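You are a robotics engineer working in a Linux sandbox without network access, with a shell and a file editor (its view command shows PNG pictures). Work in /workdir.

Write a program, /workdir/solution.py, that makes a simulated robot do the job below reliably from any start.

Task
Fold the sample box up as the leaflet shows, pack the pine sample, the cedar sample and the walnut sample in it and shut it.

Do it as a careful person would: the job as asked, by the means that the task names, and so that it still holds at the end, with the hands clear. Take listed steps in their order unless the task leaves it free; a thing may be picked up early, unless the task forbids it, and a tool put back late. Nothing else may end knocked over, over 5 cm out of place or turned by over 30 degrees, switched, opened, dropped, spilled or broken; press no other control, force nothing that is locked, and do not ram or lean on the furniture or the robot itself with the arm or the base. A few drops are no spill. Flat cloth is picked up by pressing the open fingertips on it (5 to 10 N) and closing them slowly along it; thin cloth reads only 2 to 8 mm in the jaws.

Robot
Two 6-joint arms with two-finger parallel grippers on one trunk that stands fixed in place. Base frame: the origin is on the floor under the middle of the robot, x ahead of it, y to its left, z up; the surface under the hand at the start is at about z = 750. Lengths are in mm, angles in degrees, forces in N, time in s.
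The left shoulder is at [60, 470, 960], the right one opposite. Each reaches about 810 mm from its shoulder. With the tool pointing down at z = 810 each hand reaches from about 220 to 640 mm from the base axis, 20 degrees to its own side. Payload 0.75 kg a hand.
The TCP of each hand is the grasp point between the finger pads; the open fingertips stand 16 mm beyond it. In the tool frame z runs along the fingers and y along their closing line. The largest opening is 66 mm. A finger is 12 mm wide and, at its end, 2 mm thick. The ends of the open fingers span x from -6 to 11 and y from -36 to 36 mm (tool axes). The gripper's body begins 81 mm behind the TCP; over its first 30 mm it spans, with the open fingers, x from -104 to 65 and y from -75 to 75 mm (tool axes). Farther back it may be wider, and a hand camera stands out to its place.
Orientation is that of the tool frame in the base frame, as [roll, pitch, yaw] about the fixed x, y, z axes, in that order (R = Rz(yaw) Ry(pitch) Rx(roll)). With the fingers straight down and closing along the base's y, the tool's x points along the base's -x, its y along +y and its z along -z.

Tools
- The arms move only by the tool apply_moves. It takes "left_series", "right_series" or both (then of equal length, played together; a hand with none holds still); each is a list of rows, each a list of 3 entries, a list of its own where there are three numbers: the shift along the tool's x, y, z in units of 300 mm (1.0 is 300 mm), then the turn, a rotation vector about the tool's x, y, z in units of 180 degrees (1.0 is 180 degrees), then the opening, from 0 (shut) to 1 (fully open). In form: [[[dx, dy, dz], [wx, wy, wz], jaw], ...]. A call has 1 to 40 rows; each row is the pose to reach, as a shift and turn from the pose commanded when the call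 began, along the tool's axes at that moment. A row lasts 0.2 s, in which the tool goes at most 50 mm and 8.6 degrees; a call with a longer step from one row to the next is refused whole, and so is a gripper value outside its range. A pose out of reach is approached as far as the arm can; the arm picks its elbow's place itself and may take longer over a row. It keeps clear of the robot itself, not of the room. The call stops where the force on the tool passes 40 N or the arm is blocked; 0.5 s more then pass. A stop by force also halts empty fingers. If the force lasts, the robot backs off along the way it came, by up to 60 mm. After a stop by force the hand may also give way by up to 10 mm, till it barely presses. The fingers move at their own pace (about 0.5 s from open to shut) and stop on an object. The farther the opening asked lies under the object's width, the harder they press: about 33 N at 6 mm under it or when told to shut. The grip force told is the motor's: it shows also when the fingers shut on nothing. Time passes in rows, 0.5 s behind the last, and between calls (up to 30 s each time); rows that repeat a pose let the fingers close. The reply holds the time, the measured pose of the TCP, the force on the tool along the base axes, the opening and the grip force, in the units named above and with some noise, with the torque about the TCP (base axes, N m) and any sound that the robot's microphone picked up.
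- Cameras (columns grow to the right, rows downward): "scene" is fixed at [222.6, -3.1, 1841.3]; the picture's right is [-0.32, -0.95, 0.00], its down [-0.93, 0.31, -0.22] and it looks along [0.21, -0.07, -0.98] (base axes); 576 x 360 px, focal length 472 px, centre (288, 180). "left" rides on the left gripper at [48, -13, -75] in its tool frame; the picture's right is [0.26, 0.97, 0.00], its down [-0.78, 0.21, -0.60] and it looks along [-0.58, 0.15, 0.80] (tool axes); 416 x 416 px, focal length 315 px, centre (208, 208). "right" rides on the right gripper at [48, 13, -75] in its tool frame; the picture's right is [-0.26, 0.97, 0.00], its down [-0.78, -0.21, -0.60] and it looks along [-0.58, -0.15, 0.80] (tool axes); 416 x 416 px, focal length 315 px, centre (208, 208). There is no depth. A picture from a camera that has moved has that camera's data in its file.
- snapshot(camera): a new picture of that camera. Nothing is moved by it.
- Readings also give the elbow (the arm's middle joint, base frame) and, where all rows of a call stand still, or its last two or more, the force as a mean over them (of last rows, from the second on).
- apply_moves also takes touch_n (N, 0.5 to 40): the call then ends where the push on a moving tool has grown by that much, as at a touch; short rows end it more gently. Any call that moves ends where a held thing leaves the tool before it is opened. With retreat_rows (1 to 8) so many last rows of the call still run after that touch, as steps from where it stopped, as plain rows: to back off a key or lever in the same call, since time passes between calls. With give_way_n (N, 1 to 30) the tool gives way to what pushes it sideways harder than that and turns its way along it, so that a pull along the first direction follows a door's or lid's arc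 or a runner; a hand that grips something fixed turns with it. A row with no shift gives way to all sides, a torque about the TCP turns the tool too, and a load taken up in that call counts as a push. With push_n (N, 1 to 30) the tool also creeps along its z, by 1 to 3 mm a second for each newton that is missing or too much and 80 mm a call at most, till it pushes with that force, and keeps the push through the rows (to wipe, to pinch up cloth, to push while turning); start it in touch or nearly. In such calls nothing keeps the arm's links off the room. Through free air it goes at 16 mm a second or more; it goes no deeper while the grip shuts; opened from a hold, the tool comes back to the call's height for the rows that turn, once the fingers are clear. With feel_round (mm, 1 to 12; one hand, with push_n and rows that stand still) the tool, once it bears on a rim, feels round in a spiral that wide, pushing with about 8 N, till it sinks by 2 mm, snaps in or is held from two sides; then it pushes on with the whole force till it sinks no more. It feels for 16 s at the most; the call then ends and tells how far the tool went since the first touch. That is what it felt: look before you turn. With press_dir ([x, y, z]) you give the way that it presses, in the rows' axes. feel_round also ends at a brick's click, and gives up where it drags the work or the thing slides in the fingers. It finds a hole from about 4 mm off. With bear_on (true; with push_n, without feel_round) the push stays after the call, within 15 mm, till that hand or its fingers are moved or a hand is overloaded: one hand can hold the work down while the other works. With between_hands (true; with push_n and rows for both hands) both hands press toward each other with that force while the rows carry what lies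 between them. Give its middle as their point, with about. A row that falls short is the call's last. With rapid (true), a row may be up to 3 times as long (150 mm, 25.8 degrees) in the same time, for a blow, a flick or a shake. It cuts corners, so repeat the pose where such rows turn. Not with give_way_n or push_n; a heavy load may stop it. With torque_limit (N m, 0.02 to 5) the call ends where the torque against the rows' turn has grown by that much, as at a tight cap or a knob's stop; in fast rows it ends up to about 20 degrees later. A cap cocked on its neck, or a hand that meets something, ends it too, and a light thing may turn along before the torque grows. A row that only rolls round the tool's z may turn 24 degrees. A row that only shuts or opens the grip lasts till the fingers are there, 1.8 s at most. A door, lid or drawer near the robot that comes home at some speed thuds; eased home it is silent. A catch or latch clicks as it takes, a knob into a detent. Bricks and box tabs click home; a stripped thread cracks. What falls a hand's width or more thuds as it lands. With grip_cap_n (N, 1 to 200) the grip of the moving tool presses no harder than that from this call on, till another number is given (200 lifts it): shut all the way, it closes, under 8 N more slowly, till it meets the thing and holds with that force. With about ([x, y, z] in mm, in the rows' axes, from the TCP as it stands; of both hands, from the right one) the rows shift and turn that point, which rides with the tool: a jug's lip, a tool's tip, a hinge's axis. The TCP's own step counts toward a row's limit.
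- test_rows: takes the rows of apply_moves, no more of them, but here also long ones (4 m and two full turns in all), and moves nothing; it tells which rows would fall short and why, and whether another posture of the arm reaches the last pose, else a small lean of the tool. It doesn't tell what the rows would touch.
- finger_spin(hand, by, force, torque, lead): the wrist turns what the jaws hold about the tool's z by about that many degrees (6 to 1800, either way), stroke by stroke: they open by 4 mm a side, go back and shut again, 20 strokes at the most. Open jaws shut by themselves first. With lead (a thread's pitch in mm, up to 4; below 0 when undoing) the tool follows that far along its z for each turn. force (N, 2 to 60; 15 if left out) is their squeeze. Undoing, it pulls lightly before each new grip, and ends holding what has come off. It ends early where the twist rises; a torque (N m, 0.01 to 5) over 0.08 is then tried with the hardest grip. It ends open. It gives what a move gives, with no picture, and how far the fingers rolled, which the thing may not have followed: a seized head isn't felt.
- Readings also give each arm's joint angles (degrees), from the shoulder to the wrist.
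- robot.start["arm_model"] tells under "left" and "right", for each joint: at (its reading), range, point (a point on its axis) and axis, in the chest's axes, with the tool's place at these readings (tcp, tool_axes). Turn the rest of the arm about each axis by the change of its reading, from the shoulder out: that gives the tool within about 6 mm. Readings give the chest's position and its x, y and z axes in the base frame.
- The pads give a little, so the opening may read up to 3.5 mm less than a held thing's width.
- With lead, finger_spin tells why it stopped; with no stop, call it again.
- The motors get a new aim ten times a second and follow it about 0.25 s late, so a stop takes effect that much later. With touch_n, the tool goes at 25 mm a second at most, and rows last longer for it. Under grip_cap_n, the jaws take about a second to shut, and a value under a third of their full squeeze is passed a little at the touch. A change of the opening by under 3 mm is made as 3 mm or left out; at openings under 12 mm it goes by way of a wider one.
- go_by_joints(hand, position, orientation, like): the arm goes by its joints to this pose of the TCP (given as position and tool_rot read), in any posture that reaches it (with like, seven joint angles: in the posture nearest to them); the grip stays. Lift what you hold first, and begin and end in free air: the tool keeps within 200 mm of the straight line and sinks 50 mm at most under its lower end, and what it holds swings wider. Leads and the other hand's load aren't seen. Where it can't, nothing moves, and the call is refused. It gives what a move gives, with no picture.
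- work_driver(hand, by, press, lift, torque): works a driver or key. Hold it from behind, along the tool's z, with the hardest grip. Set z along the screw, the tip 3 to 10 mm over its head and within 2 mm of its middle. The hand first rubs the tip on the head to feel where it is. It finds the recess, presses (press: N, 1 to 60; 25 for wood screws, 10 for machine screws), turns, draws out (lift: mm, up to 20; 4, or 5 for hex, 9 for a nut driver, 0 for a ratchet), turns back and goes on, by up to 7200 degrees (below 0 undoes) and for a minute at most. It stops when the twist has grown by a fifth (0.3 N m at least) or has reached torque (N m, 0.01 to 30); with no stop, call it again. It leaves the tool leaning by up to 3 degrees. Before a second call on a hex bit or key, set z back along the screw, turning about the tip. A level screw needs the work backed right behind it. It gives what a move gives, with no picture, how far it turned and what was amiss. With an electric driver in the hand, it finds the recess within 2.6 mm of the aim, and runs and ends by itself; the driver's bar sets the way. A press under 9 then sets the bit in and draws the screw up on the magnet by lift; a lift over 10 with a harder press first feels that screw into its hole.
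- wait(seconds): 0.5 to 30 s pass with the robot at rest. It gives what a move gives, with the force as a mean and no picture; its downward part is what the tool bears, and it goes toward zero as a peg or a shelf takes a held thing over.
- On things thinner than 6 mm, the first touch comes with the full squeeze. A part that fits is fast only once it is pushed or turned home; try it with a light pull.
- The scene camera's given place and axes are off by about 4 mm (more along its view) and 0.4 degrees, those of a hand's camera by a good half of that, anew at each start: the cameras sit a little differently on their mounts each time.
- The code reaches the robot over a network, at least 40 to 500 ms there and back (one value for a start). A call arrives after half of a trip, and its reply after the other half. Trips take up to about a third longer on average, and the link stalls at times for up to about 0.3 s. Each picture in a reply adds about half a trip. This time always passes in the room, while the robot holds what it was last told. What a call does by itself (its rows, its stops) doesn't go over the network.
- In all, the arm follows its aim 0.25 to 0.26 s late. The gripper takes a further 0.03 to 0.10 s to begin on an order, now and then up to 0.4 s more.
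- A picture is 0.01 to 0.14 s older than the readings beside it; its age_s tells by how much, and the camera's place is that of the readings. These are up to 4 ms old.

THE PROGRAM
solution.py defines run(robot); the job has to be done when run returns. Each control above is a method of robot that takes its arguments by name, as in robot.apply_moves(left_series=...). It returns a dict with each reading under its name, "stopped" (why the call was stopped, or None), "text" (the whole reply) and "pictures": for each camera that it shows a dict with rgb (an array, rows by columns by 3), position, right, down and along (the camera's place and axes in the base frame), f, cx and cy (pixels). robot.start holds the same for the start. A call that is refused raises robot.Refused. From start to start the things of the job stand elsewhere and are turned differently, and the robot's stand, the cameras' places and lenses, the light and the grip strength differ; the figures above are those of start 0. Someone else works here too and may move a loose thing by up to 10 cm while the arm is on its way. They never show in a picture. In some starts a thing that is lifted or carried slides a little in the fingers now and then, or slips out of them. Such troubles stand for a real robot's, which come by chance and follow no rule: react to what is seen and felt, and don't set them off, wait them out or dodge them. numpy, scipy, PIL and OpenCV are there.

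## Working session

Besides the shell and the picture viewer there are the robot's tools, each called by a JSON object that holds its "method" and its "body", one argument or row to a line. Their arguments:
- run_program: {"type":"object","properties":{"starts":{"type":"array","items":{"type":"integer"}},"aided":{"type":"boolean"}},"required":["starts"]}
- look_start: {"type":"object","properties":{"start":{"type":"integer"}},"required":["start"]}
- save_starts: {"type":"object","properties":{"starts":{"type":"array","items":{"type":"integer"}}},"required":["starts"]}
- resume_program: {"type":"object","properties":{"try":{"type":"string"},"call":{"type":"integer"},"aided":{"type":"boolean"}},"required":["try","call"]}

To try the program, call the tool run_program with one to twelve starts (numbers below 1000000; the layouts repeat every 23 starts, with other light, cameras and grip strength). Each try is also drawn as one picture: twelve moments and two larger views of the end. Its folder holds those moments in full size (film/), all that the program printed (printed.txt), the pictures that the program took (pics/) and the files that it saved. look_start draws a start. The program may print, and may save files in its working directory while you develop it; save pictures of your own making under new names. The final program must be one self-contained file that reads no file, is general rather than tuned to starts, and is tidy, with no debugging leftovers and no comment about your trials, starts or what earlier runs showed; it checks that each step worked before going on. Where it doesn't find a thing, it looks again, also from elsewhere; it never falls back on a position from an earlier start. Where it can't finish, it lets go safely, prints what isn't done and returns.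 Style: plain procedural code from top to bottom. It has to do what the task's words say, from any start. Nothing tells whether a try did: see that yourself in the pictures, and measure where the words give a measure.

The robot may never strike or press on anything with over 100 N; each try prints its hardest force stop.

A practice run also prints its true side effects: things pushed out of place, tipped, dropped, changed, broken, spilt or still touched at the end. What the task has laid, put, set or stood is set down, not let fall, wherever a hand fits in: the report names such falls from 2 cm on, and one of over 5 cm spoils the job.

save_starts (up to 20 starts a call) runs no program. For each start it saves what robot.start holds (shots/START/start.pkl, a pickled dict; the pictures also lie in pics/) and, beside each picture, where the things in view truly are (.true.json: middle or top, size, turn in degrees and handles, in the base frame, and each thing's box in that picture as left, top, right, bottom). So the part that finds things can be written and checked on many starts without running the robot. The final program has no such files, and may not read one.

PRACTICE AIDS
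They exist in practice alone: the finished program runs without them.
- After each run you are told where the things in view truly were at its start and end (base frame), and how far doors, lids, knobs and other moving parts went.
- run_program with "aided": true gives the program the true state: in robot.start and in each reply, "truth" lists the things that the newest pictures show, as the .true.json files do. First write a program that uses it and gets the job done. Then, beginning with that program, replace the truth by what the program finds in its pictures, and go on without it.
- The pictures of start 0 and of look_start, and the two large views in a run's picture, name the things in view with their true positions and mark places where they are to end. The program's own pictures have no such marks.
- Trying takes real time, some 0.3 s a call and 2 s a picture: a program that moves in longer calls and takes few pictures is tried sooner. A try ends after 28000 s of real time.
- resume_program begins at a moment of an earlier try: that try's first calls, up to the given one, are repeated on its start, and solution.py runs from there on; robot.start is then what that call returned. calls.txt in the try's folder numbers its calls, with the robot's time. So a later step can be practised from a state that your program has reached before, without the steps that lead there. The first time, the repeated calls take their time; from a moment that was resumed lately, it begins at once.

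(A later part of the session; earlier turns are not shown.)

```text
truly, at the start (base frame, mm): sample box middle [420.0, 11.0, 751.0], turned -22.0 degrees; pine sample middle [316.0, -256.0, 763.0], turned -90.0 degrees; sample box inside top [420.0, 13.0, 753.0], turned -22.0 degrees; cedar sample middle [536.0, -317.0, 763.0], turned -87.0 degrees; walnut sample middle [613.0, -306.0, 763.0], turned -107.0 degrees; sample box left side middle [315.0, 53.0, 751.0], turned to 0.0 degrees (shut 90.0, open 0.0); sample box left front ear middle [272.0, -56.0, 751.0], turned to -0.0 degrees (shut 90.0, open 0.0); sample box front wall middle [376.0, -98.0, 751.0], turned to -0.0 degrees (shut 90.0, open 0.0); sample box wall top middle [365.0, -124.0, 751.0], turned to -0.0 degrees (shut 90.0, open 0.0); sample box left back ear middle [359.0, 161.0, 751.0], turned to 0.0 degrees (shut 90.0, open 0.0); sample box back wall middle [463.0, 120.0, 751.0], turned to -0.0 degrees (shut 90.0, open 0.0); sample box inner wall middle [354.0, -151.0, 751.0], turned to 0.0 degrees (shut 90.0, open 0.0); sample box right side middle [524.0, -31.0, 751.0], turned to 0.0 degrees (shut 90.0, open 0.0); sample box right front ear middle [480.0, -140.0, 751.0], turned to -0.0 degrees (shut 90.0, open 0.0); sample box right back ear middle [567.0, 78.0, 751.0], turned to 0.0 degrees (shut 90.0, open 0.0); sample box left lid wing middle [412.0, 265.0, 751.0], turned to 0.0 degrees (shut 90.0, open 0.0)
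truly, at the end (base frame, mm): sample box wall top middle [403.0, -44.0, 803.0], turned to 89.3 degrees (shut 90.0, open 0.0); sample box lid flap middle [403.0, -36.0, 784.0], turned to 86.6 degrees (shut 90.0, open 0.0); sample box front wall middle [403.0, -48.0, 777.0], turned to 89.5 degrees (shut 90.0, open 0.0); sample box inner wall middle [403.0, -41.0, 777.0], turned to 91.2 degrees (shut 90.0, open 0.0); sample box lid middle [402.0, 52.0, 804.0], turned to 91.7 degrees (shut 90.0, open 0.0); sample box left lid wing middle [320.0, 47.0, 784.0], turned to 88.0 degrees (shut 90.0, open 0.0); sample box right side middle [489.0, 45.0, 777.0], turned to 90.0 degrees (shut 90.0, open 0.0); sample box left side middle [316.0, 44.0, 777.0], turned to 90.1 degrees (shut 90.0, open 0.0); sample box back wall middle [401.0, 137.0, 777.0], turned to 87.4 degrees (shut 90.0, open 0.0); leaflet middle [745.0, -16.0, 883.0], turned -83.0 degrees
truly, parts that move: sample box left side turns from 90 (shut) to 0 (open) degrees: 0 at the start, 0 to 161 on the way, 90.1 at the end; sample box left front ear turns from 90 (shut) to 0 (open) degrees: -0 at the start, -78.6 to 151.7 on the way, 89.6 at the end; sample box front wall turns from 90 (shut) to 0 (open) degrees: -0 at the start, -0.1 to 90.7 on the way, 89.5 at the end; sample box wall top turns from 90 (shut) to 0 (open) degrees: -0 at the start, -0 to 97.2 on the way, 89.3 at the end; sample box left back ear turns from 90 (shut) to 0 (open) degrees: 0 at the start, -78.6 to 155.4 on the way, 89.5 at the end; sample box back wall turns from 90 (shut) to 0 (open) degrees: -0 at the start, -0.5 to 90.5 on the way, 87.4 at the end; sample box inner wall turns from 90 (shut) to 0 (open) degrees: 0 at the start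, 0 to 111.7 on the way, 91.2 at the end; sample box right side turns from 90 (shut) to 0 (open) degrees: 0 at the start, 0 to 160.7 on the way, 90 at the end
packing the cedar sample: the cedar sample is not where it should be
The box is folded, packed and shut.

start 548: the program ran to its end; ended at 884 s after 438 calls; force stops 0; side effects: none; picture: runs/120_start548/film.png
truly, at the start (base frame, mm): sample box middle [396.0, 12.0, 751.0], turned 15.0 degrees; pine sample middle [372.0, -276.0, 763.0], turned -93.0 degrees; sample box inside top [395.0, 14.0, 753.0], turned 15.0 degrees; cedar sample middle [440.0, -309.0, 763.0], turned -89.0 degrees; walnut sample middle [577.0, -272.0, 763.0], turned -76.0 degrees; sample box left side middle [287.0, -17.0, 751.0], turned to 0.0 degrees (shut 90.0, open 0.0); sample box back wall middle [366.0, 125.0, 751.0], turned to -0.0 degrees (shut 90.0, open 0.0); sample box left back ear middle [258.0, 96.0, 751.0], turned to 0.0 degrees (shut 90.0, open 0.0); sample box front wall middle [426.0, -101.0, 751.0], turned to -0.0 degrees (shut 90.0, open 0.0); sample box right side middle [504.0, 41.0, 751.0], turned to 0.0 degrees (shut 90.0, open 0.0); sample box left front ear middle [317.0, -130.0, 751.0], turned to -0.0 degrees (shut 90.0, open 0.0); sample box wall top middle [433.0, -129.0, 751.0], turned to -0.0 degrees (shut 90.0, open 0.0); sample box right back ear middle [474.0, 154.0, 751.0], turned to 0.0 degrees (shut 90.0, open 0.0); sample box inner wall middle [440.0, -157.0, 751.0], turned to -0.0 degrees (shut 90.0, open 0.0); sample box lid middle [337.0, 234.0, 751.0], turned to -0.0 degrees (shut 90.0, open 0.0); sample box right front ear middle [534.0, -73.0, 751.0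], turned to -0.0 degrees (shut 90.0, open 0.0)
truly, at the end (base frame, mm): sample box wall top middle [397.0, -41.0, 803.0], turned to 88.3 degrees (shut 90.0, open 0.0); sample box front wall middle [397.0, -45.0, 777.0], turned to 89.5 degrees (shut 90.0, open 0.0); sample box inner wall middle [397.0, -38.0, 778.0], turned to 92.2 degrees (shut 90.0, open 0.0); sample box lid flap middle [396.0, -34.0, 776.0], turned to 84.5 degrees (shut 90.0, open 0.0); sample box lid middle [395.0, 54.0, 800.0], turned to 93.9 degrees (shut 90.0, open 0.0); sample box right lid wing middle [478.0, 52.0, 780.0], turned to 88.0 degrees (shut 90.0, open 0.0); sample box right side middle [482.0, 48.0, 777.0], turned to 90.0 degrees (shut 90.0, open 0.0); sample box left lid wing middle [313.0, 50.0, 780.0], turned to 88.5 degrees (shut 90.0, open 0.0); sample box left side middle [309.0, 46.0, 777.0], turned to 90.0 degrees (shut 90.0, open 0.0); sample box back wall middle [394.0, 140.0, 777.0], turned to 87.9 degrees (shut 90.0, open 0.0)
truly, parts that move: sample box left side turns from 90 (shut) to 0 (open) degrees: 0 at the start, 0 to 161.3 on the way, 90 at the end; sample box back wall turns from 90 (shut) to 0 (open) degrees: -0 at the start, -0.7 to 90.7 on the way, 87.9 at the end; sample box left back ear turns from 90 (shut) to 0 (open) degrees: 0 at the start, -78.9 to 159.6 on the way, 91.8 at the end; sample box front wall turns from 90 (shut) to 0 (open) degrees: -0 at the start, -0.1 to 90.8 on the way, 89.5 at the end; sample box right side turns from 90 (shut) to 0 (open) degrees: 0 at the start, 0 to 161 on the way, 90 at the end; sample box left front ear turns from 90 (shut) to 0 (open) degrees: -0 at the start, -78.9 to 154.1 on the way, 89.6 at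 the end; sample box wall top turns from 90 (shut) to 0 (open) degrees: -0 at the start, -0 to 96.9 on the way, 88.3 at the end; sample box right back ear turns from 90 (shut) to 0 (open) degrees: 0 at the start, -78.8 to 164 on the way, 91.8 at the end
The box is folded, packed and shut.

start 549: the program ran to its end; ended at 993 s after 472 calls; force stops 3, the hardest at 40 N; side effects: none; picture: runs/120_start549/film.png
truly, at the start (base frame, mm): sample box middle [392.0, 28.0, 751.0], turned 5.0 degrees; pine sample middle [394.0, -252.0, 763.0], turned -98.0 degrees; sample box inside top [391.0, 30.0, 753.0], turned 5.0 degrees; cedar sample middle [494.0, -246.0, 763.0], turned -91.0 degrees; walnut sample middle [588.0, -267.0, 763.0], turned -116.0 degrees; sample box left side middle [280.0, 18.0, 751.0], turned to 0.0 degrees (shut 90.0, open 0.0); sample box inner wall middle [408.0, -145.0, 751.0], turned to -0.0 degrees (shut 90.0, open 0.0); sample box left back ear middle [269.0, 134.0, 751.0], turned to 0.0 degrees (shut 90.0, open 0.0); sample box left front ear middle [291.0, -99.0, 751.0], turned to -0.0 degrees (shut 90.0, open 0.0); sample box wall top middle [405.0, -117.0, 751.0], turned to -0.0 degrees (shut 90.0, open 0.0); sample box back wall middle [381.0, 145.0, 751.0], turned to -0.0 degrees (shut 90.0, open 0.0); sample box front wall middle [402.0, -88.0, 751.0], turned to -0.0 degrees (shut 90.0, open 0.0); sample box right side middle [503.0, 39.0, 751.0], turned to 0.0 degrees (shut 90.0, open 0.0); sample box right front ear middle [514.0, -78.0, 751.0], turned to -0.0 degrees (shut 90.0, open 0.0); sample box left lid wing middle [269.0, 251.0, 751.0], turned to 0.0 degrees (shut 90.0, open 0.0);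 sample box right back ear middle [492.0, 155.0, 751.0], turned to 0.0 degrees (shut 90.0, open 0.0)
truly, at the end (base frame, mm): sample box middle [389.0, 27.0, 752.0], turned 40.0 degrees; pine sample middle [394.0, -252.0, 763.0], turned -98.0 degrees; sample box inside top [387.0, 29.0, 753.0], turned 40.0 degrees; cedar sample middle [494.0, -246.0, 763.0], turned -91.0 degrees; walnut sample middle [588.0, -267.0, 763.0], turned -116.0 degrees; sample box inner wall middle [453.0, -49.0, 805.0], turned to 81.9 degrees (shut 90.0, open 0.0); sample box wall top middle [468.0, -67.0, 795.0], turned to 30.9 degrees (shut 90.0, open 0.0); sample box left front ear middle [403.0, -77.0, 776.0], turned to 88.5 degrees (shut 90.0, open 0.0); sample box front wall middle [458.0, -55.0, 772.0], turned to 51.4 degrees (shut 90.0, open 0.0); sample box right back ear middle [375.0, 132.0, 776.0], turned to 90.1 degrees (shut 90.0, open 0.0); sample box right lid wing middle [316.0, 271.0, 752.0], turned to 0.2 degrees (shut 90.0, open 0.0); sample box left side middle [323.0, -28.0, 777.0], turned to 91.7 degrees (shut 90.0, open 0.0); sample box right front ear middle [489.0, -4.0, 776.0], turned to 89.5 degrees (shut 90.0, open 0.0); sample box right side middle [454.0, 83.0, 777.0], turned to 91.7 degrees (shut 90.0, open 0.0); sample box back wall middle [313.0, 117.0, 752.0], turned to -0.1 degrees (shut 90.0, open 0.0); sample box lid middle [241.0, 203.0, 751.0], turned to 0.1 degrees (shut 90.0, open 0.0)
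truly, parts that move: sample box left side turns from 90 (shut) to 0 (open) degrees: 0 at the start, 0 to 161 on the way, 91.7 at the end; sample box inner wall turns from 90 (shut) to 0 (open) degrees: -0 at the start, -0 to 137.4 on the way, 81.9 at the end; sample box left back ear turns from 90 (shut) to 0 (open) degrees: 0 at the start, -78.8 to 158.9 on the way, 92.6 at the end; sample box left front ear turns from 90 (shut) to 0 (open) degrees: -0 at the start, -78.8 to 148.4 on the way, 88.5 at the end; sample box wall top turns from 90 (shut) to 0 (open) degrees: -0 at the start, -0 to 78.2 on the way, 30.9 at the end; sample box back wall turns from 90 (shut) to 0 (open) degrees: -0 at the start, -0.8 to 5.3 on the way, -0.1 at the end; sample box front wall turns from 90 (shut) to 0 (open) degrees: -0 at the start, -0.1 to 90.8 on the way, 51.4 at the end; sample box right side turns from 90 (shut) to 0 (open) degrees: 0 at the start, 0 to 160.9 on the way, 91.7 at the end
locking the front wall: a move was stopped: stopped in row 2 (right hand): the force on the tool passed its limit at 40 N (the readings are from after the stop); the commanded pose is now the measured one
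locking the front wall: a move was stopped: stopped in row 2 (right hand): the force on the tool passed its limit at 40 N (the readings are from after the stop); the commanded pose is now the measured one
locking the front wall: a move was stopped: stopped in row 2 (right hand): the force on the tool passed its limit at 40 N (the readings are from after the stop); the commanded pose is now the measured one
Stopped, as locking the front wall did not work. Not done: folding the tray, folding the lid, packing the samples, shutting the box.

start 550: the program ran to its end; ended at 933 s after 502 calls; force stops 1, the hardest at 40 N; side effects: none; picture: runs/120_start550/film.png
truly, at the start (base frame, mm): sample box middle [468.0, 25.0, 751.0], turned 8.0 degrees; pine sample middle [333.0, -211.0, 763.0], turned -111.0 degrees; sample box inside top [467.0, 27.0, 753.0], turned 8.0 degrees; cedar sample middle [478.0, -281.0, 763.0], turned -123.0 degrees; walnut sample middle [597.0, -328.0, 763.0], turned -74.0 degrees; sample box left side middle [357.0, 10.0, 751.0], turned to 0.0 degrees (shut 90.0, open 0.0); sample box left back ear middle [341.0, 126.0, 751.0], turned to 0.0 degrees (shut 90.0, open 0.0); sample box back wall middle [452.0, 141.0, 751.0], turned to -0.0 degrees (shut 90.0, open 0.0); sample box left front ear middle [373.0, -106.0, 751.0], turned to -0.0 degrees (shut 90.0, open 0.0); sample box left lid wing middle [335.0, 242.0, 751.0], turned to 0.0 degrees (shut 90.0, open 0.0); sample box front wall middle [484.0, -91.0, 751.0], turned to -0.0 degrees (shut 90.0, open 0.0); sample box lid middle [437.0, 252.0, 751.0], turned to 0.0 degrees (shut 90.0, open 0.0); sample box wall top middle [488.0, -120.0, 751.0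], turned to -0.0 degrees (shut 90.0, open 0.0); sample box right side middle [579.0, 40.0, 751.0], turned to 0.0 degrees (shut 90.0, open 0.0); sample box right back ear middle [563.0, 156.0, 751.0], turned to 0.0 degrees (shut 90.0, open 0.0); sample box inner wall middle [491.0, -148.0, 751.0], turned to 0.0 degrees (shut 90.0, open 0.0)
truly, at the end (base frame, mm): sample box wall top middle [382.0, -43.0, 803.0], turned to 83.2 degrees (shut 90.0, open 0.0); sample box lid flap middle [382.0, -35.0, 784.0], turned to 86.7 degrees (shut 90.0, open 0.0); sample box front wall middle [382.0, -46.0, 777.0], turned to 89.5 degrees (shut 90.0, open 0.0); sample box inner wall middle [382.0, -40.0, 778.0], turned to 97.2 degrees (shut 90.0, open 0.0); sample box lid middle [383.0, 53.0, 804.0], turned to 91.6 degrees (shut 90.0, open 0.0); sample box left lid wing middle [300.0, 50.0, 784.0], turned to 87.8 degrees (shut 90.0, open 0.0); sample box right side middle [470.0, 45.0, 777.0], turned to 89.2 degrees (shut 90.0, open 0.0); sample box left side middle [296.0, 46.0, 777.0], turned to 89.2 degrees (shut 90.0, open 0.0); sample box back wall middle [384.0, 138.0, 777.0], turned to 87.4 degrees (shut 90.0, open 0.0)
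truly, parts that move: sample box left side turns from 90 (shut) to 0 (open) degrees: 0 at the start, 0 to 161 on the way, 89.2 at the end; sample box left back ear turns from 90 (shut) to 0 (open) degrees: 0 at the start, -78.8 to 152.8 on the way, 89.4 at the end; sample box back wall turns from 90 (shut) to 0 (open) degrees: -0 at the start, -0.7 to 90.5 on the way, 87.4 at the end; sample box left front ear turns from 90 (shut) to 0 (open) degrees: -0 at the start, -78.9 to 159.6 on the way, 89.6 at the end; sample box left lid wing turns from 90 (shut) to 0 (open) degrees: 0 at the start, -0.3 to 149.1 on the way, 87.8 at the end; sample box front wall turns from 90 (shut) to 0 (open) degrees: -0 at the start, -0.1 to 90.7 on the way, 89.5 at the end; sample box lid turns from 90 (shut) to 0 (open) degrees: 0 at the start, -1.2 to 91.7 on the way, 91.6 at the end; sample box wall top turns from 90 (shut) to 0 (open) degrees: -0 at the start, -0 to 92.1 on the way, 83.2 at the end
locking the front wall: a move was stopped: stopped in row 2 (right hand): the force on the tool passed its limit at 40 N (the readings are from after the stop); the commanded pose is now the measured one
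The box is folded, packed and shut.

start 551: the program ran to its end; ended at 796 s after 420 calls; force stops 0; side effects: none; picture: runs/120_start551/film.png
truly, at the start (base frame, mm): sample box middle [415.0, 30.0, 751.0], turned -28.0 degrees; pine sample middle [391.0, -268.0, 763.0], turned -98.0 degrees; sample box inside top [416.0, 32.0, 753.0], turned -28.0 degrees; cedar sample middle [481.0, -254.0, 763.0], turned -55.0 degrees; walnut sample middle [583.0, -164.0, 763.0], turned -83.0 degrees; sample box left side middle [316.0, 83.0, 751.0], turned to 0.0 degrees (shut 90.0, open 0.0); sample box left front ear middle [262.0, -21.0, 751.0], turned to -0.0 degrees (shut 90.0, open 0.0); sample box inner wall middle [334.0, -124.0, 751.0], turned to 0.0 degrees (shut 90.0, open 0.0); sample box front wall middle [361.0, -74.0, 751.0], turned to -0.0 degrees (shut 90.0, open 0.0); sample box wall top middle [347.0, -99.0, 751.0], turned to -0.0 degrees (shut 90.0, open 0.0); sample box right front ear middle [460.0, -126.0, 751.0], turned to -0.0 degrees (shut 90.0, open 0.0); sample box left back ear middle [371.0, 186.0, 751.0], turned to 0.0 degrees (shut 90.0, open 0.0); sample box back wall middle [470.0, 134.0, 751.0], turned to -0.0 degrees (shut 90.0, open 0.0); sample box right side middle [515.0, -22.0, 751.0], turned to 0.0 degrees (shut 90.0, open 0.0); sample box right back ear middle [569.0, 81.0, 751.0], turned to 0.0 degrees (shut 90.0, open 0.0); sample box left lid wing middle [434.0, 284.0, 751.0], turned to 0.0 degrees (shut 90.0, open 0.0)
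truly, at the end (base frame, mm): sample box wall top middle [397.0, -46.0, 803.0], turned to 89.0 degrees (shut 90.0, open 0.0); sample box lid flap middle [397.0, -38.0, 783.0], turned to 86.3 degrees (shut 90.0, open 0.0); sample box front wall middle [397.0, -49.0, 777.0], turned to 89.5 degrees (shut 90.0, open 0.0); sample box inner wall middle [397.0, -42.0, 777.0], turned to 91.5 degrees (shut 90.0, open 0.0); sample box lid middle [395.0, 50.0, 803.0], turned to 92.1 degrees (shut 90.0, open 0.0); sample box left lid wing middle [312.0, 45.0, 783.0], turned to 88.0 degrees (shut 90.0, open 0.0); sample box right side middle [482.0, 44.0, 777.0], turned to 90.0 degrees (shut 90.0, open 0.0); sample box left side middle [309.0, 41.0, 777.0], turned to 89.9 degrees (shut 90.0, open 0.0); sample box back wall middle [393.0, 135.0, 777.0], turned to 87.5 degrees (shut 90.0, open 0.0)
truly, parts that move: sample box left side turns from 90 (shut) to 0 (open) degrees: 0 at the start, 0 to 160.8 on the way, 89.9 at the end; sample box left front ear turns from 90 (shut) to 0 (open) degrees: -0 at the start, -78.1 to 152.9 on the way, 89.6 at the end; sample box inner wall turns from 90 (shut) to 0 (open) degrees: 0 at the start, 0 to 115.3 on the way, 91.5 at the end; sample box front wall turns from 90 (shut) to 0 (open) degrees: -0 at the start, -0.1 to 90.9 on the way, 89.5 at the end; sample box wall top turns from 90 (shut) to 0 (open) degrees: -0 at the start, -0 to 97 on the way, 89 at the end; sample box right front ear turns from 90 (shut) to 0 (open) degrees: -0 at the start, -78.4 to 155.1 on the way, 89.6 at the end; sample box left back ear turns from 90 (shut) to 0 (open) degrees: 0 at the start, -78.1 to 156.3 on the way, 89.5 at the end; sample box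 back wall turns from 90 (shut) to 0 (open) degrees: -0 at the start, -0.5 to 90.6 on the way, 87.5 at the end
The box is folded, packed and shut.

start 552: the program ran to its end; ended at 874 s after 463 calls; force stops 1, the hardest at 40 N; side effects: none; picture: runs/120_start552/film.png
truly, at the start (base frame, mm): sample box middle [456.0, 33.0, 751.0], turned -10.0 degrees; pine sample middle [325.0, -287.0, 763.0], turned -91.0 degrees; sample box inside top [456.0, 35.0, 753.0], turned -10.0 degrees; cedar sample middle [509.0, -255.0, 763.0], turned -90.0 degrees; walnut sample middle [571.0, -342.0, 763.0], turned -80.0 degrees; sample box left side middle [346.0, 53.0, 751.0], turned to 0.0 degrees (shut 90.0, open 0.0); sample box left back ear middle [367.0, 168.0, 751.0], turned to 0.0 degrees (shut 90.0, open 0.0); sample box back wall middle [477.0, 149.0, 751.0], turned to -0.0 degrees (shut 90.0, open 0.0); sample box left front ear middle [325.0, -62.0, 751.0], turned to -0.0 degrees (shut 90.0, open 0.0); sample box front wall middle [435.0, -82.0, 751.0], turned to -0.0 degrees (shut 90.0, open 0.0); sample box left lid wing middle [398.0, 280.0, 751.0], turned to 0.0 degrees (shut 90.0, open 0.0); sample box wall top middle [430.0, -111.0, 751.0], turned to -0.0 degrees (shut 90.0, open 0.0); sample box lid middle [497.0, 259.0, 751.0], turned to 0.0 degrees (shut 90.0, open 0.0); sample box right side middle [566.0, 13.0, 751.0], turned to 0.0 degrees (shut 90.0, open 0.0); sample box inner wall middle [425.0, -139.0, 751.0], turned to 0.0 degrees (shut 90.0, open 0.0); sample box right back ear middle [587.0, 128.0, 751.0], turned to 0.0 degrees (shut 90.0, open 0.0)
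truly, at the end (base frame, mm): sample box wall top middle [393.0, -49.0, 803.0], turned to 88.1 degrees (shut 90.0, open 0.0); sample box front wall middle [393.0, -52.0, 777.0], turned to 89.5 degrees (shut 90.0, open 0.0); sample box lid flap middle [393.0, -41.0, 782.0], turned to 86.4 degrees (shut 90.0, open 0.0); sample box inner wall middle [393.0, -46.0, 778.0], turned to 92.1 degrees (shut 90.0, open 0.0); sample box lid middle [396.0, 47.0, 803.0], turned to 92.3 degrees (shut 90.0, open 0.0); sample box right lid wing middle [478.0, 41.0, 783.0], turned to 88.0 degrees (shut 90.0, open 0.0); sample box right side middle [482.0, 37.0, 777.0], turned to 89.9 degrees (shut 90.0, open 0.0); sample box left lid wing middle [313.0, 46.0, 783.0], turned to 88.0 degrees (shut 90.0, open 0.0); sample box left side middle [309.0, 42.0, 777.0], turned to 89.9 degrees (shut 90.0, open 0.0); sample box back wall middle [398.0, 132.0, 777.0], turned to 87.5 degrees (shut 90.0, open 0.0); leaflet middle [758.0, -10.0, 883.0], turned -83.0 degrees
truly, parts that move: sample box left side turns from 90 (shut) to 0 (open) degrees: 0 at the start, 0 to 161.3 on the way, 89.9 at the end; sample box left back ear turns from 90 (shut) to 0 (open) degrees: 0 at the start, -78.9 to 156.6 on the way, 89.5 at the end; sample box back wall turns from 90 (shut) to 0 (open) degrees: -0 at the start, -0.2 to 90.6 on the way, 87.5 at the end; sample box left front ear turns from 90 (shut) to 0 (open) degrees: -0 at the start, -78.9 to 152 on the way, 89.6 at the end; sample box front wall turns from 90 (shut) to 0 (open) degrees: -0 at the start, -0.1 to 90.6 on the way, 89.5 at the end; sample box left lid wing turns from 90 (shut) to 0 (open) degrees: 0 at the start, 0 to 149.7 on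 the way, 88 at the end; sample box wall top turns from 90 (shut) to 0 (open) degrees: -0 at the start, -0 to 96.9 on the way, 88.1 at the end; sample box lid turns from 90 (shut) to 0 (open) degrees: 0 at the start, -1.2 to 92.3 on the way, 92.3 at the end
raising the near side: a move was stopped: stopped in row 8 (right hand): the force on the tool passed its limit at 40 N (the readings are from after the stop); the commanded pose is now the measured one
The box is folded, packed and shut.

start 553: the program ran to its end; ended at 908 s after 433 calls; force stops 0; side effects: none; picture: runs/120_start553/film.png
truly, at the start (base frame, mm): sample box middle [441.0, 37.0, 751.0], turned -10.0 degrees; pine sample middle [374.0, -253.0, 763.0], turned -72.0 degrees; sample box inside top [442.0, 39.0, 753.0], turned -10.0 degrees; cedar sample middle [467.0, -335.0, 763.0], turned -108.0 degrees; walnut sample middle [547.0, -300.0, 763.0], turned -84.0 degrees; sample box left side middle [331.0, 56.0, 751.0], turned to 0.0 degrees (shut 90.0, open 0.0); sample box left back ear middle [351.0, 171.0, 751.0], turned to 0.0 degrees (shut 90.0, open 0.0); sample box left front ear middle [311.0, -60.0, 751.0], turned to -0.0 degrees (shut 90.0, open 0.0); sample box back wall middle [462.0, 153.0, 751.0], turned to -0.0 degrees (shut 90.0, open 0.0); sample box front wall middle [421.0, -79.0, 751.0], turned to -0.0 degrees (shut 90.0, open 0.0); sample box wall top middle [416.0, -107.0, 751.0], turned to -0.0 degrees (shut 90.0, open 0.0); sample box inner wall middle [411.0, -135.0, 751.0], turned to 0.0 degrees (shut 90.0, open 0.0); sample box right side middle [552.0, 18.0, 751.0], turned to 0.0 degrees (shut 90.0, open 0.0); sample box left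 lid wing middle [381.0, 284.0, 751.0], turned to 0.0 degrees (shut 90.0, open 0.0); sample box right back ear middle [572.0, 133.0, 751.0], turned to 0.0 degrees (shut 90.0, open 0.0); sample box lid middle [481.0, 263.0, 751.0], turned to 0.0 degrees (shut 90.0, open 0.0)
truly, at the end (base frame, mm): sample box wall top middle [397.0, -49.0, 803.0], turned to 89.2 degrees (shut 90.0, open 0.0); sample box front wall middle [397.0, -52.0, 777.0], turned to 89.5 degrees (shut 90.0, open 0.0); sample box lid flap middle [397.0, -41.0, 780.0], turned to 85.6 degrees (shut 90.0, open 0.0); sample box inner wall middle [397.0, -45.0, 777.0], turned to 91.3 degrees (shut 90.0, open 0.0); sample box lid middle [395.0, 47.0, 802.0], turned to 92.8 degrees (shut 90.0, open 0.0); sample box right side middle [482.0, 41.0, 777.0], turned to 90.0 degrees (shut 90.0, open 0.0); sample box left lid wing middle [313.0, 42.0, 782.0], turned to 88.0 degrees (shut 90.0, open 0.0); sample box left side middle [309.0, 38.0, 777.0], turned to 90.0 degrees (shut 90.0, open 0.0); sample box back wall middle [394.0, 132.0, 777.0], turned to 87.5 degrees (shut 90.0, open 0.0); leaflet middle [734.0, -6.0, 883.0], turned -88.0 degrees
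truly, parts that move: sample box left side turns from 90 (shut) to 0 (open) degrees: 0 at the start, 0 to 161 on the way, 90 at the end; sample box left back ear turns from 90 (shut) to 0 (open) degrees: 0 at the start, -78.8 to 158 on the way, 89.5 at the end; sample box left front ear turns from 90 (shut) to 0 (open) degrees: -0 at the start, -78.8 to 154.4 on the way, 89.6 at the end; sample box back wall turns from 90 (shut) to 0 (open) degrees: -0 at the start, -0.5 to 90.7 on the way, 87.5 at the end; sample box front wall turns from 90 (shut) to 0 (open) degrees: -0 at the start, -0.2 to 91.2 on the way, 89.5 at the end; sample box wall top turns from 90 (shut) to 0 (open) degrees: -0 at the start, -0 to 96.6 on the way, 89.2 at the end; sample box inner wall turns from 90 (shut) to 0 (open) degrees: 0 at the start, 0 to 115.2 on the way, 91.3 at the end; sample box right side turns from 90 (shut) to 0 (open) degrees: 0 at the start, 0 to 161.1 on the way, 90 at the end
The box is folded, packed and shut.

start 554: the program ran to its end; ended at 823 s after 427 calls; force stops 0; side effects: none; picture: runs/120_start554/film.png
truly, at the start (base frame, mm): sample box middle [467.0, 12.0, 751.0], turned 13.0 degrees; pine sample middle [369.0, -282.0, 763.0], turned -70.0 degrees; sample box inside top [466.0, 13.0, 753.0], turned 13.0 degrees; cedar sample middle [476.0, -330.0, 763.0], turned -95.0 degrees; walnut sample middle [563.0, -276.0, 763.0], turned -79.0 degrees; sample box left side middle [357.0, -14.0, 751.0], turned to 0.0 degrees (shut 90.0, open 0.0); sample box left back ear middle [331.0, 100.0, 751.0], turned to 0.0 degrees (shut 90.0, open 0.0); sample box back wall middle [440.0, 126.0, 751.0], turned to -0.0 degrees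 (shut 90.0, open 0.0); sample box left front ear middle [384.0, -128.0, 751.0], turned to -0.0 degrees (shut 90.0, open 0.0); sample box left lid wing middle [314.0, 215.0, 751.0], turned to 0.0 degrees (shut 90.0, open 0.0); sample box lid middle [414.0, 235.0, 751.0], turned to 0.0 degrees (shut 90.0, open 0.0); sample box front wall middle [493.0, -102.0, 751.0], turned to -0.0 degrees (shut 90.0, open 0.0); sample box right side middle [576.0, 37.0, 751.0], turned to 0.0 degrees (shut 90.0, open 0.0); sample box right back ear middle [549.0, 151.0, 751.0], turned to 0.0 degrees (shut 90.0, open 0.0); sample box wall top middle [500.0, -131.0, 751.0], turned to -0.0 degrees (shut 90.0, open 0.0); sample box inner wall middle [506.0, -158.0, 751.0], turned to 0.0 degrees (shut 90.0, open 0.0)
truly, at the end (base frame, mm): sample box wall top middle [402.0, -43.0, 803.0], turned to 87.7 degrees (shut 90.0, open 0.0); sample box front wall middle [402.0, -46.0, 777.0], turned to 89.5 degrees (shut 90.0, open 0.0); sample box lid flap middle [402.0, -35.0, 782.0], turned to 86.1 degrees (shut 90.0, open 0.0); sample box inner wall middle [402.0, -39.0, 778.0], turned to 92.7 degrees (shut 90.0, open 0.0); sample box lid middle [401.0, 53.0, 803.0], turned to 92.3 degrees (shut 90.0, open 0.0); sample box right lid wing middle [483.0, 51.0, 783.0], turned to 88.8 degrees (shut 90.0, open 0.0); sample box left lid wing middle [318.0, 48.0, 783.0], turned to 88.4 degrees (shut 90.0, open 0.0); sample box right side middle [487.0, 47.0, 777.0], turned to 89.7 degrees (shut 90.0, open 0.0); sample box left side middle [314.0, 45.0, 777.0], turned to 89.7 degrees (shut 90.0, open 0.0); sample box back wall middle [399.0, 139.0, 777.0], turned to 87.5 degrees (shut 90.0,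 open 0.0); leaflet middle [755.0, 35.0, 883.0], turned -94.0 degrees
truly, parts that move: sample box left side turns from 90 (shut) to 0 (open) degrees: 0 at the start, 0 to 160.4 on the way, 89.7 at the end; sample box left back ear turns from 90 (shut) to 0 (open) degrees: 0 at the start, -76.8 to 161.8 on the way, 89.4 at the end; sample box back wall turns from 90 (shut) to 0 (open) degrees: -0 at the start, -0.1 to 90.6 on the way, 87.5 at the end; sample box left front ear turns from 90 (shut) to 0 (open) degrees: -0 at the start, -76.9 to 150.3 on the way, 89.6 at the end; sample box left lid wing turns from 90 (shut) to 0 (open) degrees: 0 at the start, 0 to 151.1 on the way, 88.4 at the end; sample box lid turns from 90 (shut) to 0 (open) degrees: 0 at the start, -1.2 to 92.3 on the way, 92.3 at the end; sample box front wall turns from 90 (shut) to 0 (open) degrees: -0 at the start, -0.1 to 90.7 on the way, 89.5 at the end; sample box right side turns from 90 (shut) to 0 (open) degrees: 0 at the start, 0 to 160.9 on the way, 89.7 at the end
The box is folded, packed and shut.

start 555: the program ran to its end; ended at 841 s after 440 calls; force stops 0; side effects: none; picture: runs/120_start555/film.png
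truly, at the start (base frame, mm): sample box middle [401.0, 5.0, 751.0], turned -13.0 degrees; pine sample middle [365.0, -332.0, 763.0], turned -92.0 degrees; sample box inside top [402.0, 7.0, 753.0], turned -13.0 degrees; cedar sample middle [447.0, -291.0, 763.0], turned -92.0 degrees; walnut sample middle [576.0, -228.0, 763.0], turned -76.0 degrees; sample box left side middle [292.0, 29.0, 751.0], turned to 0.0 degrees (shut 90.0, open 0.0); sample box inner wall middle [363.0, -165.0, 751.0], turned to 0.0 degrees (shut 90.0, open 0.0); sample box left back ear middle [318.0, 143.0, 751.0], turned to 0.0 degrees (shut 90.0, open 0.0); sample box left front ear middle [266.0, -85.0, 751.0], turned to -0.0 degrees (shut 90.0, open 0.0); sample box wall top middle [369.0, -138.0, 751.0], turned to -0.0 degrees (shut 90.0, open 0.0); sample box back wall middle [427.0, 119.0, 751.0], turned to -0.0 degrees (shut 90.0, open 0.0); sample box front wall middle [376.0, -110.0, 751.0], turned to -0.0 degrees (shut 90.0, open 0.0); sample box left lid wing middle [353.0, 254.0, 751.0], turned to 0.0 degrees (shut 90.0, open 0.0); sample box right side middle [511.0, -20.0, 751.0], turned to 0.0 degrees (shut 90.0, open 0.0); sample box lid middle [452.0, 229.0, 751.0], turned to 0.0 degrees (shut 90.0, open 0.0); sample box right back ear middle [536.0, 94.0, 751.0], turned to 0.0 degrees (shut 90.0, open 0.0)
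truly, at the end (base frame, mm): sample box wall top middle [394.0, -45.0, 803.0], turned to 88.5 degrees (shut 90.0, open 0.0); sample box front wall middle [394.0, -49.0, 777.0], turned to 89.5 degrees (shut 90.0, open 0.0); sample box inner wall middle [394.0, -42.0, 778.0], turned to 91.4 degrees (shut 90.0, open 0.0); sample box lid flap middle [394.0, -37.0, 776.0], turned to 84.9 degrees (shut 90.0, open 0.0); sample box lid middle [395.0, 50.0, 800.0], turned to 94.1 degrees (shut 90.0, open 0.0); sample box right lid wing middle [477.0, 47.0, 780.0], turned to 88.0 degrees (shut 90.0, open 0.0); sample box right side middle [481.0, 42.0, 777.0], turned to 89.9 degrees (shut 90.0, open 0.0); sample box left lid wing middle [312.0, 48.0, 780.0], turned to 88.7 degrees (shut 90.0, open 0.0); sample box left side middle [308.0, 44.0, 777.0], turned to 89.9 degrees (shut 90.0, open 0.0); sample box back wall middle [396.0, 136.0, 777.0], turned to 87.6 degrees (shut 90.0, open 0.0)
truly, parts that move: sample box left side turns from 90 (shut) to 0 (open) degrees: 0 at the start, 0 to 160.8 on the way, 89.9 at the end; sample box inner wall turns from 90 (shut) to 0 (open) degrees: 0 at the start, 0 to 110.3 on the way, 91.4 at the end; sample box left back ear turns from 90 (shut) to 0 (open) degrees: 0 at the start, -78.1 to 163 on the way, 89.5 at the end; sample box left front ear turns from 90 (shut) to 0 (open) degrees: -0 at the start, -78.2 to 151.2 on the way, 89.6 at the end; sample box wall top turns from 90 (shut) to 0 (open) degrees: -0 at the start, -0 to 96.8 on the way, 88.5 at the end; sample box back wall turns from 90 (shut) to 0 (open) degrees: -0 at the start, -0.1 to 90.6 on the way, 87.6 at the end; sample box front wall turns from 90 (shut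) to 0 (open) degrees: -0 at the start, -0.1 to 91 on the way, 89.5 at the end; sample box left lid wing turns from 90 (shut) to 0 (open) degrees: 0 at the start, 0 to 151.3 on the way, 88.7 at the end
packing the pine sample: a move was stopped: stopped in row 4 (right hand): the held thing left the tool; the commanded pose is now the measured one
The box is folded, packed and shut.
```

```bash
cd /workdir; sed -n '/^def raise_front/,$p' src/40_fold.py; cat tmp/pv.py; grep -n "snapshot\|go_by\|wait" runs/120_start549/calls.txt | awk -F'[: ]' '$2>255{printf "%s:%s ",$2,substr($5,1,1)}'
```

```text
def raise_front():
    """Takes the inner wall by its faces, and lifts the front wall by it."""
    at, where = rim_aim('right', (0, -146), -90, lean(90, 16, 0))
    hold_down('left', (0, 68))
    bear('left', (0, -4, -20))
    prise('right', at, where, 52, 10, 5, 60)

    def under(wall, bend, jaw, lift=0, shut=False):
        place = on_panel('inner wall', (0, -165, 0), {'front wall': wall, 'inner wall': bend / 2})
        push = lift * np.array([0, *ray(90 - wall)[0]])
        return aim(place, lean(90, max(15, 90 - wall - bend), 0), jaw, -1, push, shut)

    rot = lean(90, 35, 0)
    move(right=[aim((0, -210, 7), rot, 0.7, -1), aim((0, -170, 8), rot, 0.7, -1), under(0, 55, 0.7)], step=10)
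    move(right=under(0, 55, 0.3))
    move(right=under(0, 55, 0.045, shut=True), rest=2)
    check_grip('right')
    move(right=[under(a, min(55, 75 - a), 0.045, 4, True) for a in range(5, 46, 5)])
    move(right=under(45, 30, 0.6, 2), rest=1)
    move(right=[under(a, 30, 1, 2) for a in (55, 65, 75)] + [under(86, 30, 1, 1), under(88, 55, 1, 1)], step=8)
    pause(5)
    move(right=[under(70, 40, 1)] + [aim((0, -135, z), lean(90, 15, 0), 1, -1) for z in (75, 125)], step=15)
    let_off('left')


def roll_front():
    """Rolls the inner wall over the ears and draws it in against them."""
    rot = lean(90, 25, 0)
    if folds['inner wall'] < 35:
        move(right=[aim((0, y, z), rot, 1, 1) for y, z in ((-172, 125), (-172, 70))])
        move(right=[aim((0, y, z), rot, 1, 1, (0, 1, -1))
                    for y, z in ((-138, 62), (-118, 69), (-100, 74), (-86, 75), (-74, 72))], step=8)
        move(right=[aim((0, y, z), rot, 1, 1, (0, 0, -3)) for y, z in ((-67, 64), (-63, 54))], step=6)
        move(right=astride((-61, 44), (-104, 24), (0, -4)), step=6)
    else:
        move(right=[astride((-130, 150), (-175, 102)), astride((-112, 95), (-157, 47))])
        move(right=[astride((-88, 76), (-131, 26)), astride((-54, 74), (-97, 24), (2, 0)),
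                    astride((-50, 58), (-96, 22), (2, -2)), astride((-57, 42), (-96, 21), (0, -3))], step=8)
    move(right=[astride((-63, 31), (-97, 20), (-1, -5)), astride((-66, 18), (-97, 18), (0, -3)),
                astride((-63, 9), (-99, 14), (0, -1))], step=5, rest=1)
    move(right=[astride((-72, 10), (-97, 13)), astride((-80, 11), (-95, 13))], step=4, rest=1)


def lock_front():
    """Rolls the front wall over, draws the tabs into their slots with a light pinch, and presses them home."""
    def pinch(z, force=0):
        return aim((0, -88, z), lean(0, 13, 0), 0.14, 0, (0, 0, -force), True)

    hold_down('left', (0, 74), 20)
    roll_front()
    for grip in (12, 15, 18):
        move(right=astride((-80, 21), (-95, 22)), step=5, grip_cap_n=200)
        settle('right', within=3, tries=2)
        move(right=pinch(21), rest=2)
        move(right=pinch(21), rest=5, grip_cap_n=grip)
        move(right=[pinch(19, grip), pinch(11, grip * 1.3)], step=1.5, rest=4)
        log('clicks', state.clicks)
        if state.clicks > 1:
            break
        move(right=astride((-80, 11), (-95, 12)), rest=2)
    let_off('left', 75)
    move(right=astride((-74, 14), (-102, 14)), rest=2, grip_cap_n=200)
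    move(right=[astride((-60, 40), (-112, 34)), astride((-60, 100), (-120, 80))], step=15)
    press_home(-84, 21)


def press_home(y, force):
    """Presses on the box's top near its front: on the rolled wall, or on the lid behind it."""
    top = aim((0, y, 54), lean(0, 15, 90), push=(0, 0, -4))
    move(right=[raised(top, 60), raised(top, 12)], swing=8)
    settle('right')
    move(right=top, step=4)
    bear('right', (0, 0, -force))
    pause(7)
    let_off('right', 50)
import sys,glob
from PIL import Image
run=sys.argv[1]; D='/workdir/runs/%s/'%run
F=[f for f in sorted(glob.glob(D+'pics/*.png')) if '/000_' not in f]
C=[int(l.split()[0]) for l in open(D+'calls.txt') if 'snapshot' in l]
cs=[int(c) for c in sys.argv[2:]]; n=min(4,len(cs))
im=Image.new('RGB',(416*n,416*((len(cs)+n-1)//n)))
for i,c in enumerate(cs): im.paste(Image.open(F[C.index(c)]).convert('RGB'),(416*(i%n),416*(i//n)))
im.save('/workdir/tmp/a.png')
257:s 258:s 265:s 266:s 296:g 297:g 298:s 299:s 301:s 302:s 309:s 310:s 317:s 318:s 325:s 326:s 333:s 334:s 341:s 342:s 349:s 350:s 357:s 358:s 394:w 397:s 398:s 439:w 442:g 443:g 444:s 445:s 466:g 467:g 468:s 469:s 471:s 472:s 
```

```bash
cd /workdir && awk '$1>=205 && $1<=300 {printf "%s:%s@%d ",$1,substr($4,1,1),$2}' runs/120_start549/calls.txt; echo; grep -n "snapshot\|go_by\|wait" runs/120_start550/calls.txt | awk -F'[: ]' '$2>200 && $2<330{printf "%s:%s ",$2,substr($5,1,1)}'; grep -n "def astride" -A12 src/40_fold.py
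```

```text
205:a@452 206:a@453 207:a@455 208:a@457 209:a@459 210:a@462 211:a@465 212:g@466 213:g@467 214:s@467 215:s@468 216:a@476 217:s@476 218:s@477 219:a@482 220:a@483 221:a@485 222:a@490 223:a@492 224:a@494 225:s@494 226:s@495 227:a@499 228:a@501 229:a@502 230:a@507 231:a@509 232:a@511 233:s@512 234:s@512 235:a@516 236:a@517 237:a@519 238:a@523 239:a@525 240:a@527 241:s@528 242:s@528 243:a@532 244:a@533 245:a@535 246:a@537 247:a@539 248:a@542 249:s@542 250:s@542 251:a@547 252:a@548 253:a@550 254:a@551 255:a@553 256:a@555 257:s@556 258:s@556 259:a@560 260:a@562 261:a@564 262:a@566 263:a@568 264:a@570 265:s@571 266:s@571 267:a@575 268:a@577 269:a@578 270:a@583 271:a@587 272:a@590 273:a@593 274:a@594 275:a@595 276:a@596 277:a@598 278:a@600 279:a@603 280:a@605 281:a@606 282:a@607 283:a@609 284:a@613 285:a@615 286:a@617 287:a@618 288:a@620 289:a@623 290:a@625 291:a@626 292:a@629 293:a@630 294:a@633 295:a@637 296:g@638 297:g@639 298:s@639 299:s@640 300:a@647 
213:w 217:s 218:s 246:g 247:g 248:s 249:s 283:w 286:s 287:s 298:w 305:s 306:s 320:s 321:s 160:def astride(inside, outside, push=(0, 0)):
161-    """The right hand's aim with one fingertip inside the front wall and one outside, each given as (y, z)."""
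162-    span = np.subtract(inside, outside)
163-    tilt = np.degrees(np.arctan2(span[1], span[0]))
164-    rot = turn('x', tilt) @ lean(0, np.interp(tilt, [0, 20], [13, 0]), 0)
165-    return aim((0, *inside), rot, min(1, np.hypot(*span) / OPENING), 1, (0, *push))
166-
167-
168-def raise_front():
169-    """Takes the inner wall by its faces, and lifts the front wall by it."""
170-    at, where = rim_aim('right', (0, -146), -90, lean(90, 16, 0))
171-    hold_down('left', (0, 68))
172-    bear('left', (0, -4, -20))
```

```bash
cd /workdir && python3 tmp/pv.py 120_start549 215 218 266 299 358 398 445 469 && cp tmp/a.png tmp/b.png && python3 tmp/pv.py 120_start550 218 249 287 306; awk '$1>=180 && $1<=216 {printf "%s:%s@%d ",$1,substr($4,1,1),$2}' runs/120_start549/calls.txt; echo; awk '$1>=217 && $1<=288 {printf "%s:%s@%.1f ",$1,substr($4,1,1),$2}' runs/120_start550/calls.txt
```

```text
180:a@400 181:a@403 182:a@404 183:a@408 184:a@412 185:a@413 186:a@415 187:a@417 188:a@420 189:a@421 190:a@422 191:a@423 192:a@425 193:a@427 194:a@430 195:a@432 196:a@433 197:a@435 198:a@437 199:a@440 200:a@443 201:a@444 202:a@445 203:a@446 204:a@449 205:a@452 206:a@453 207:a@455 208:a@457 209:a@459 210:a@462 211:a@465 212:g@466 213:g@467 214:s@467 215:s@468 216:a@476 
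217:s@403.7 218:s@403.9 219:a@408.5 220:a@410.3 221:a@411.5 222:a@415.4 223:a@419.0 224:a@420.4 225:a@421.4 226:a@424.0 227:a@426.9 228:a@427.7 229:a@428.9 230:a@429.7 231:a@430.5 232:a@431.7 233:a@433.5 234:a@436.5 235:a@438.6 236:a@439.6 237:a@440.8 238:a@442.6 239:a@445.8 240:a@446.7 241:a@447.9 242:a@450.5 243:a@451.7 244:a@454.3 245:a@457.4 246:g@458.2 247:g@459.0 248:s@459.1 249:s@459.3 250:a@464.2 251:a@466.0 252:a@467.2 253:a@471.2 254:a@474.8 255:a@477.4 256:a@479.4 257:a@480.4 258:a@481.2 259:a@482.4 260:a@484.2 261:a@487.2 262:a@489.3 263:a@490.4 264:a@491.6 265:a@493.4 266:a@496.6 267:a@498.9 268:a@499.9 269:a@500.7 270:a@501.9 271:a@503.7 272:a@506.9 273:a@509.1 274:a@510.9 275:a@512.7 276:a@516.1 277:a@516.9 278:a@517.8 279:a@518.6 280:a@519.4 281:a@520.6 282:a@521.8 283:w@529.4 284:a@531.4 285:a@533.6 286:s@533.7 287:s@533.9 288:a@540.2 
```

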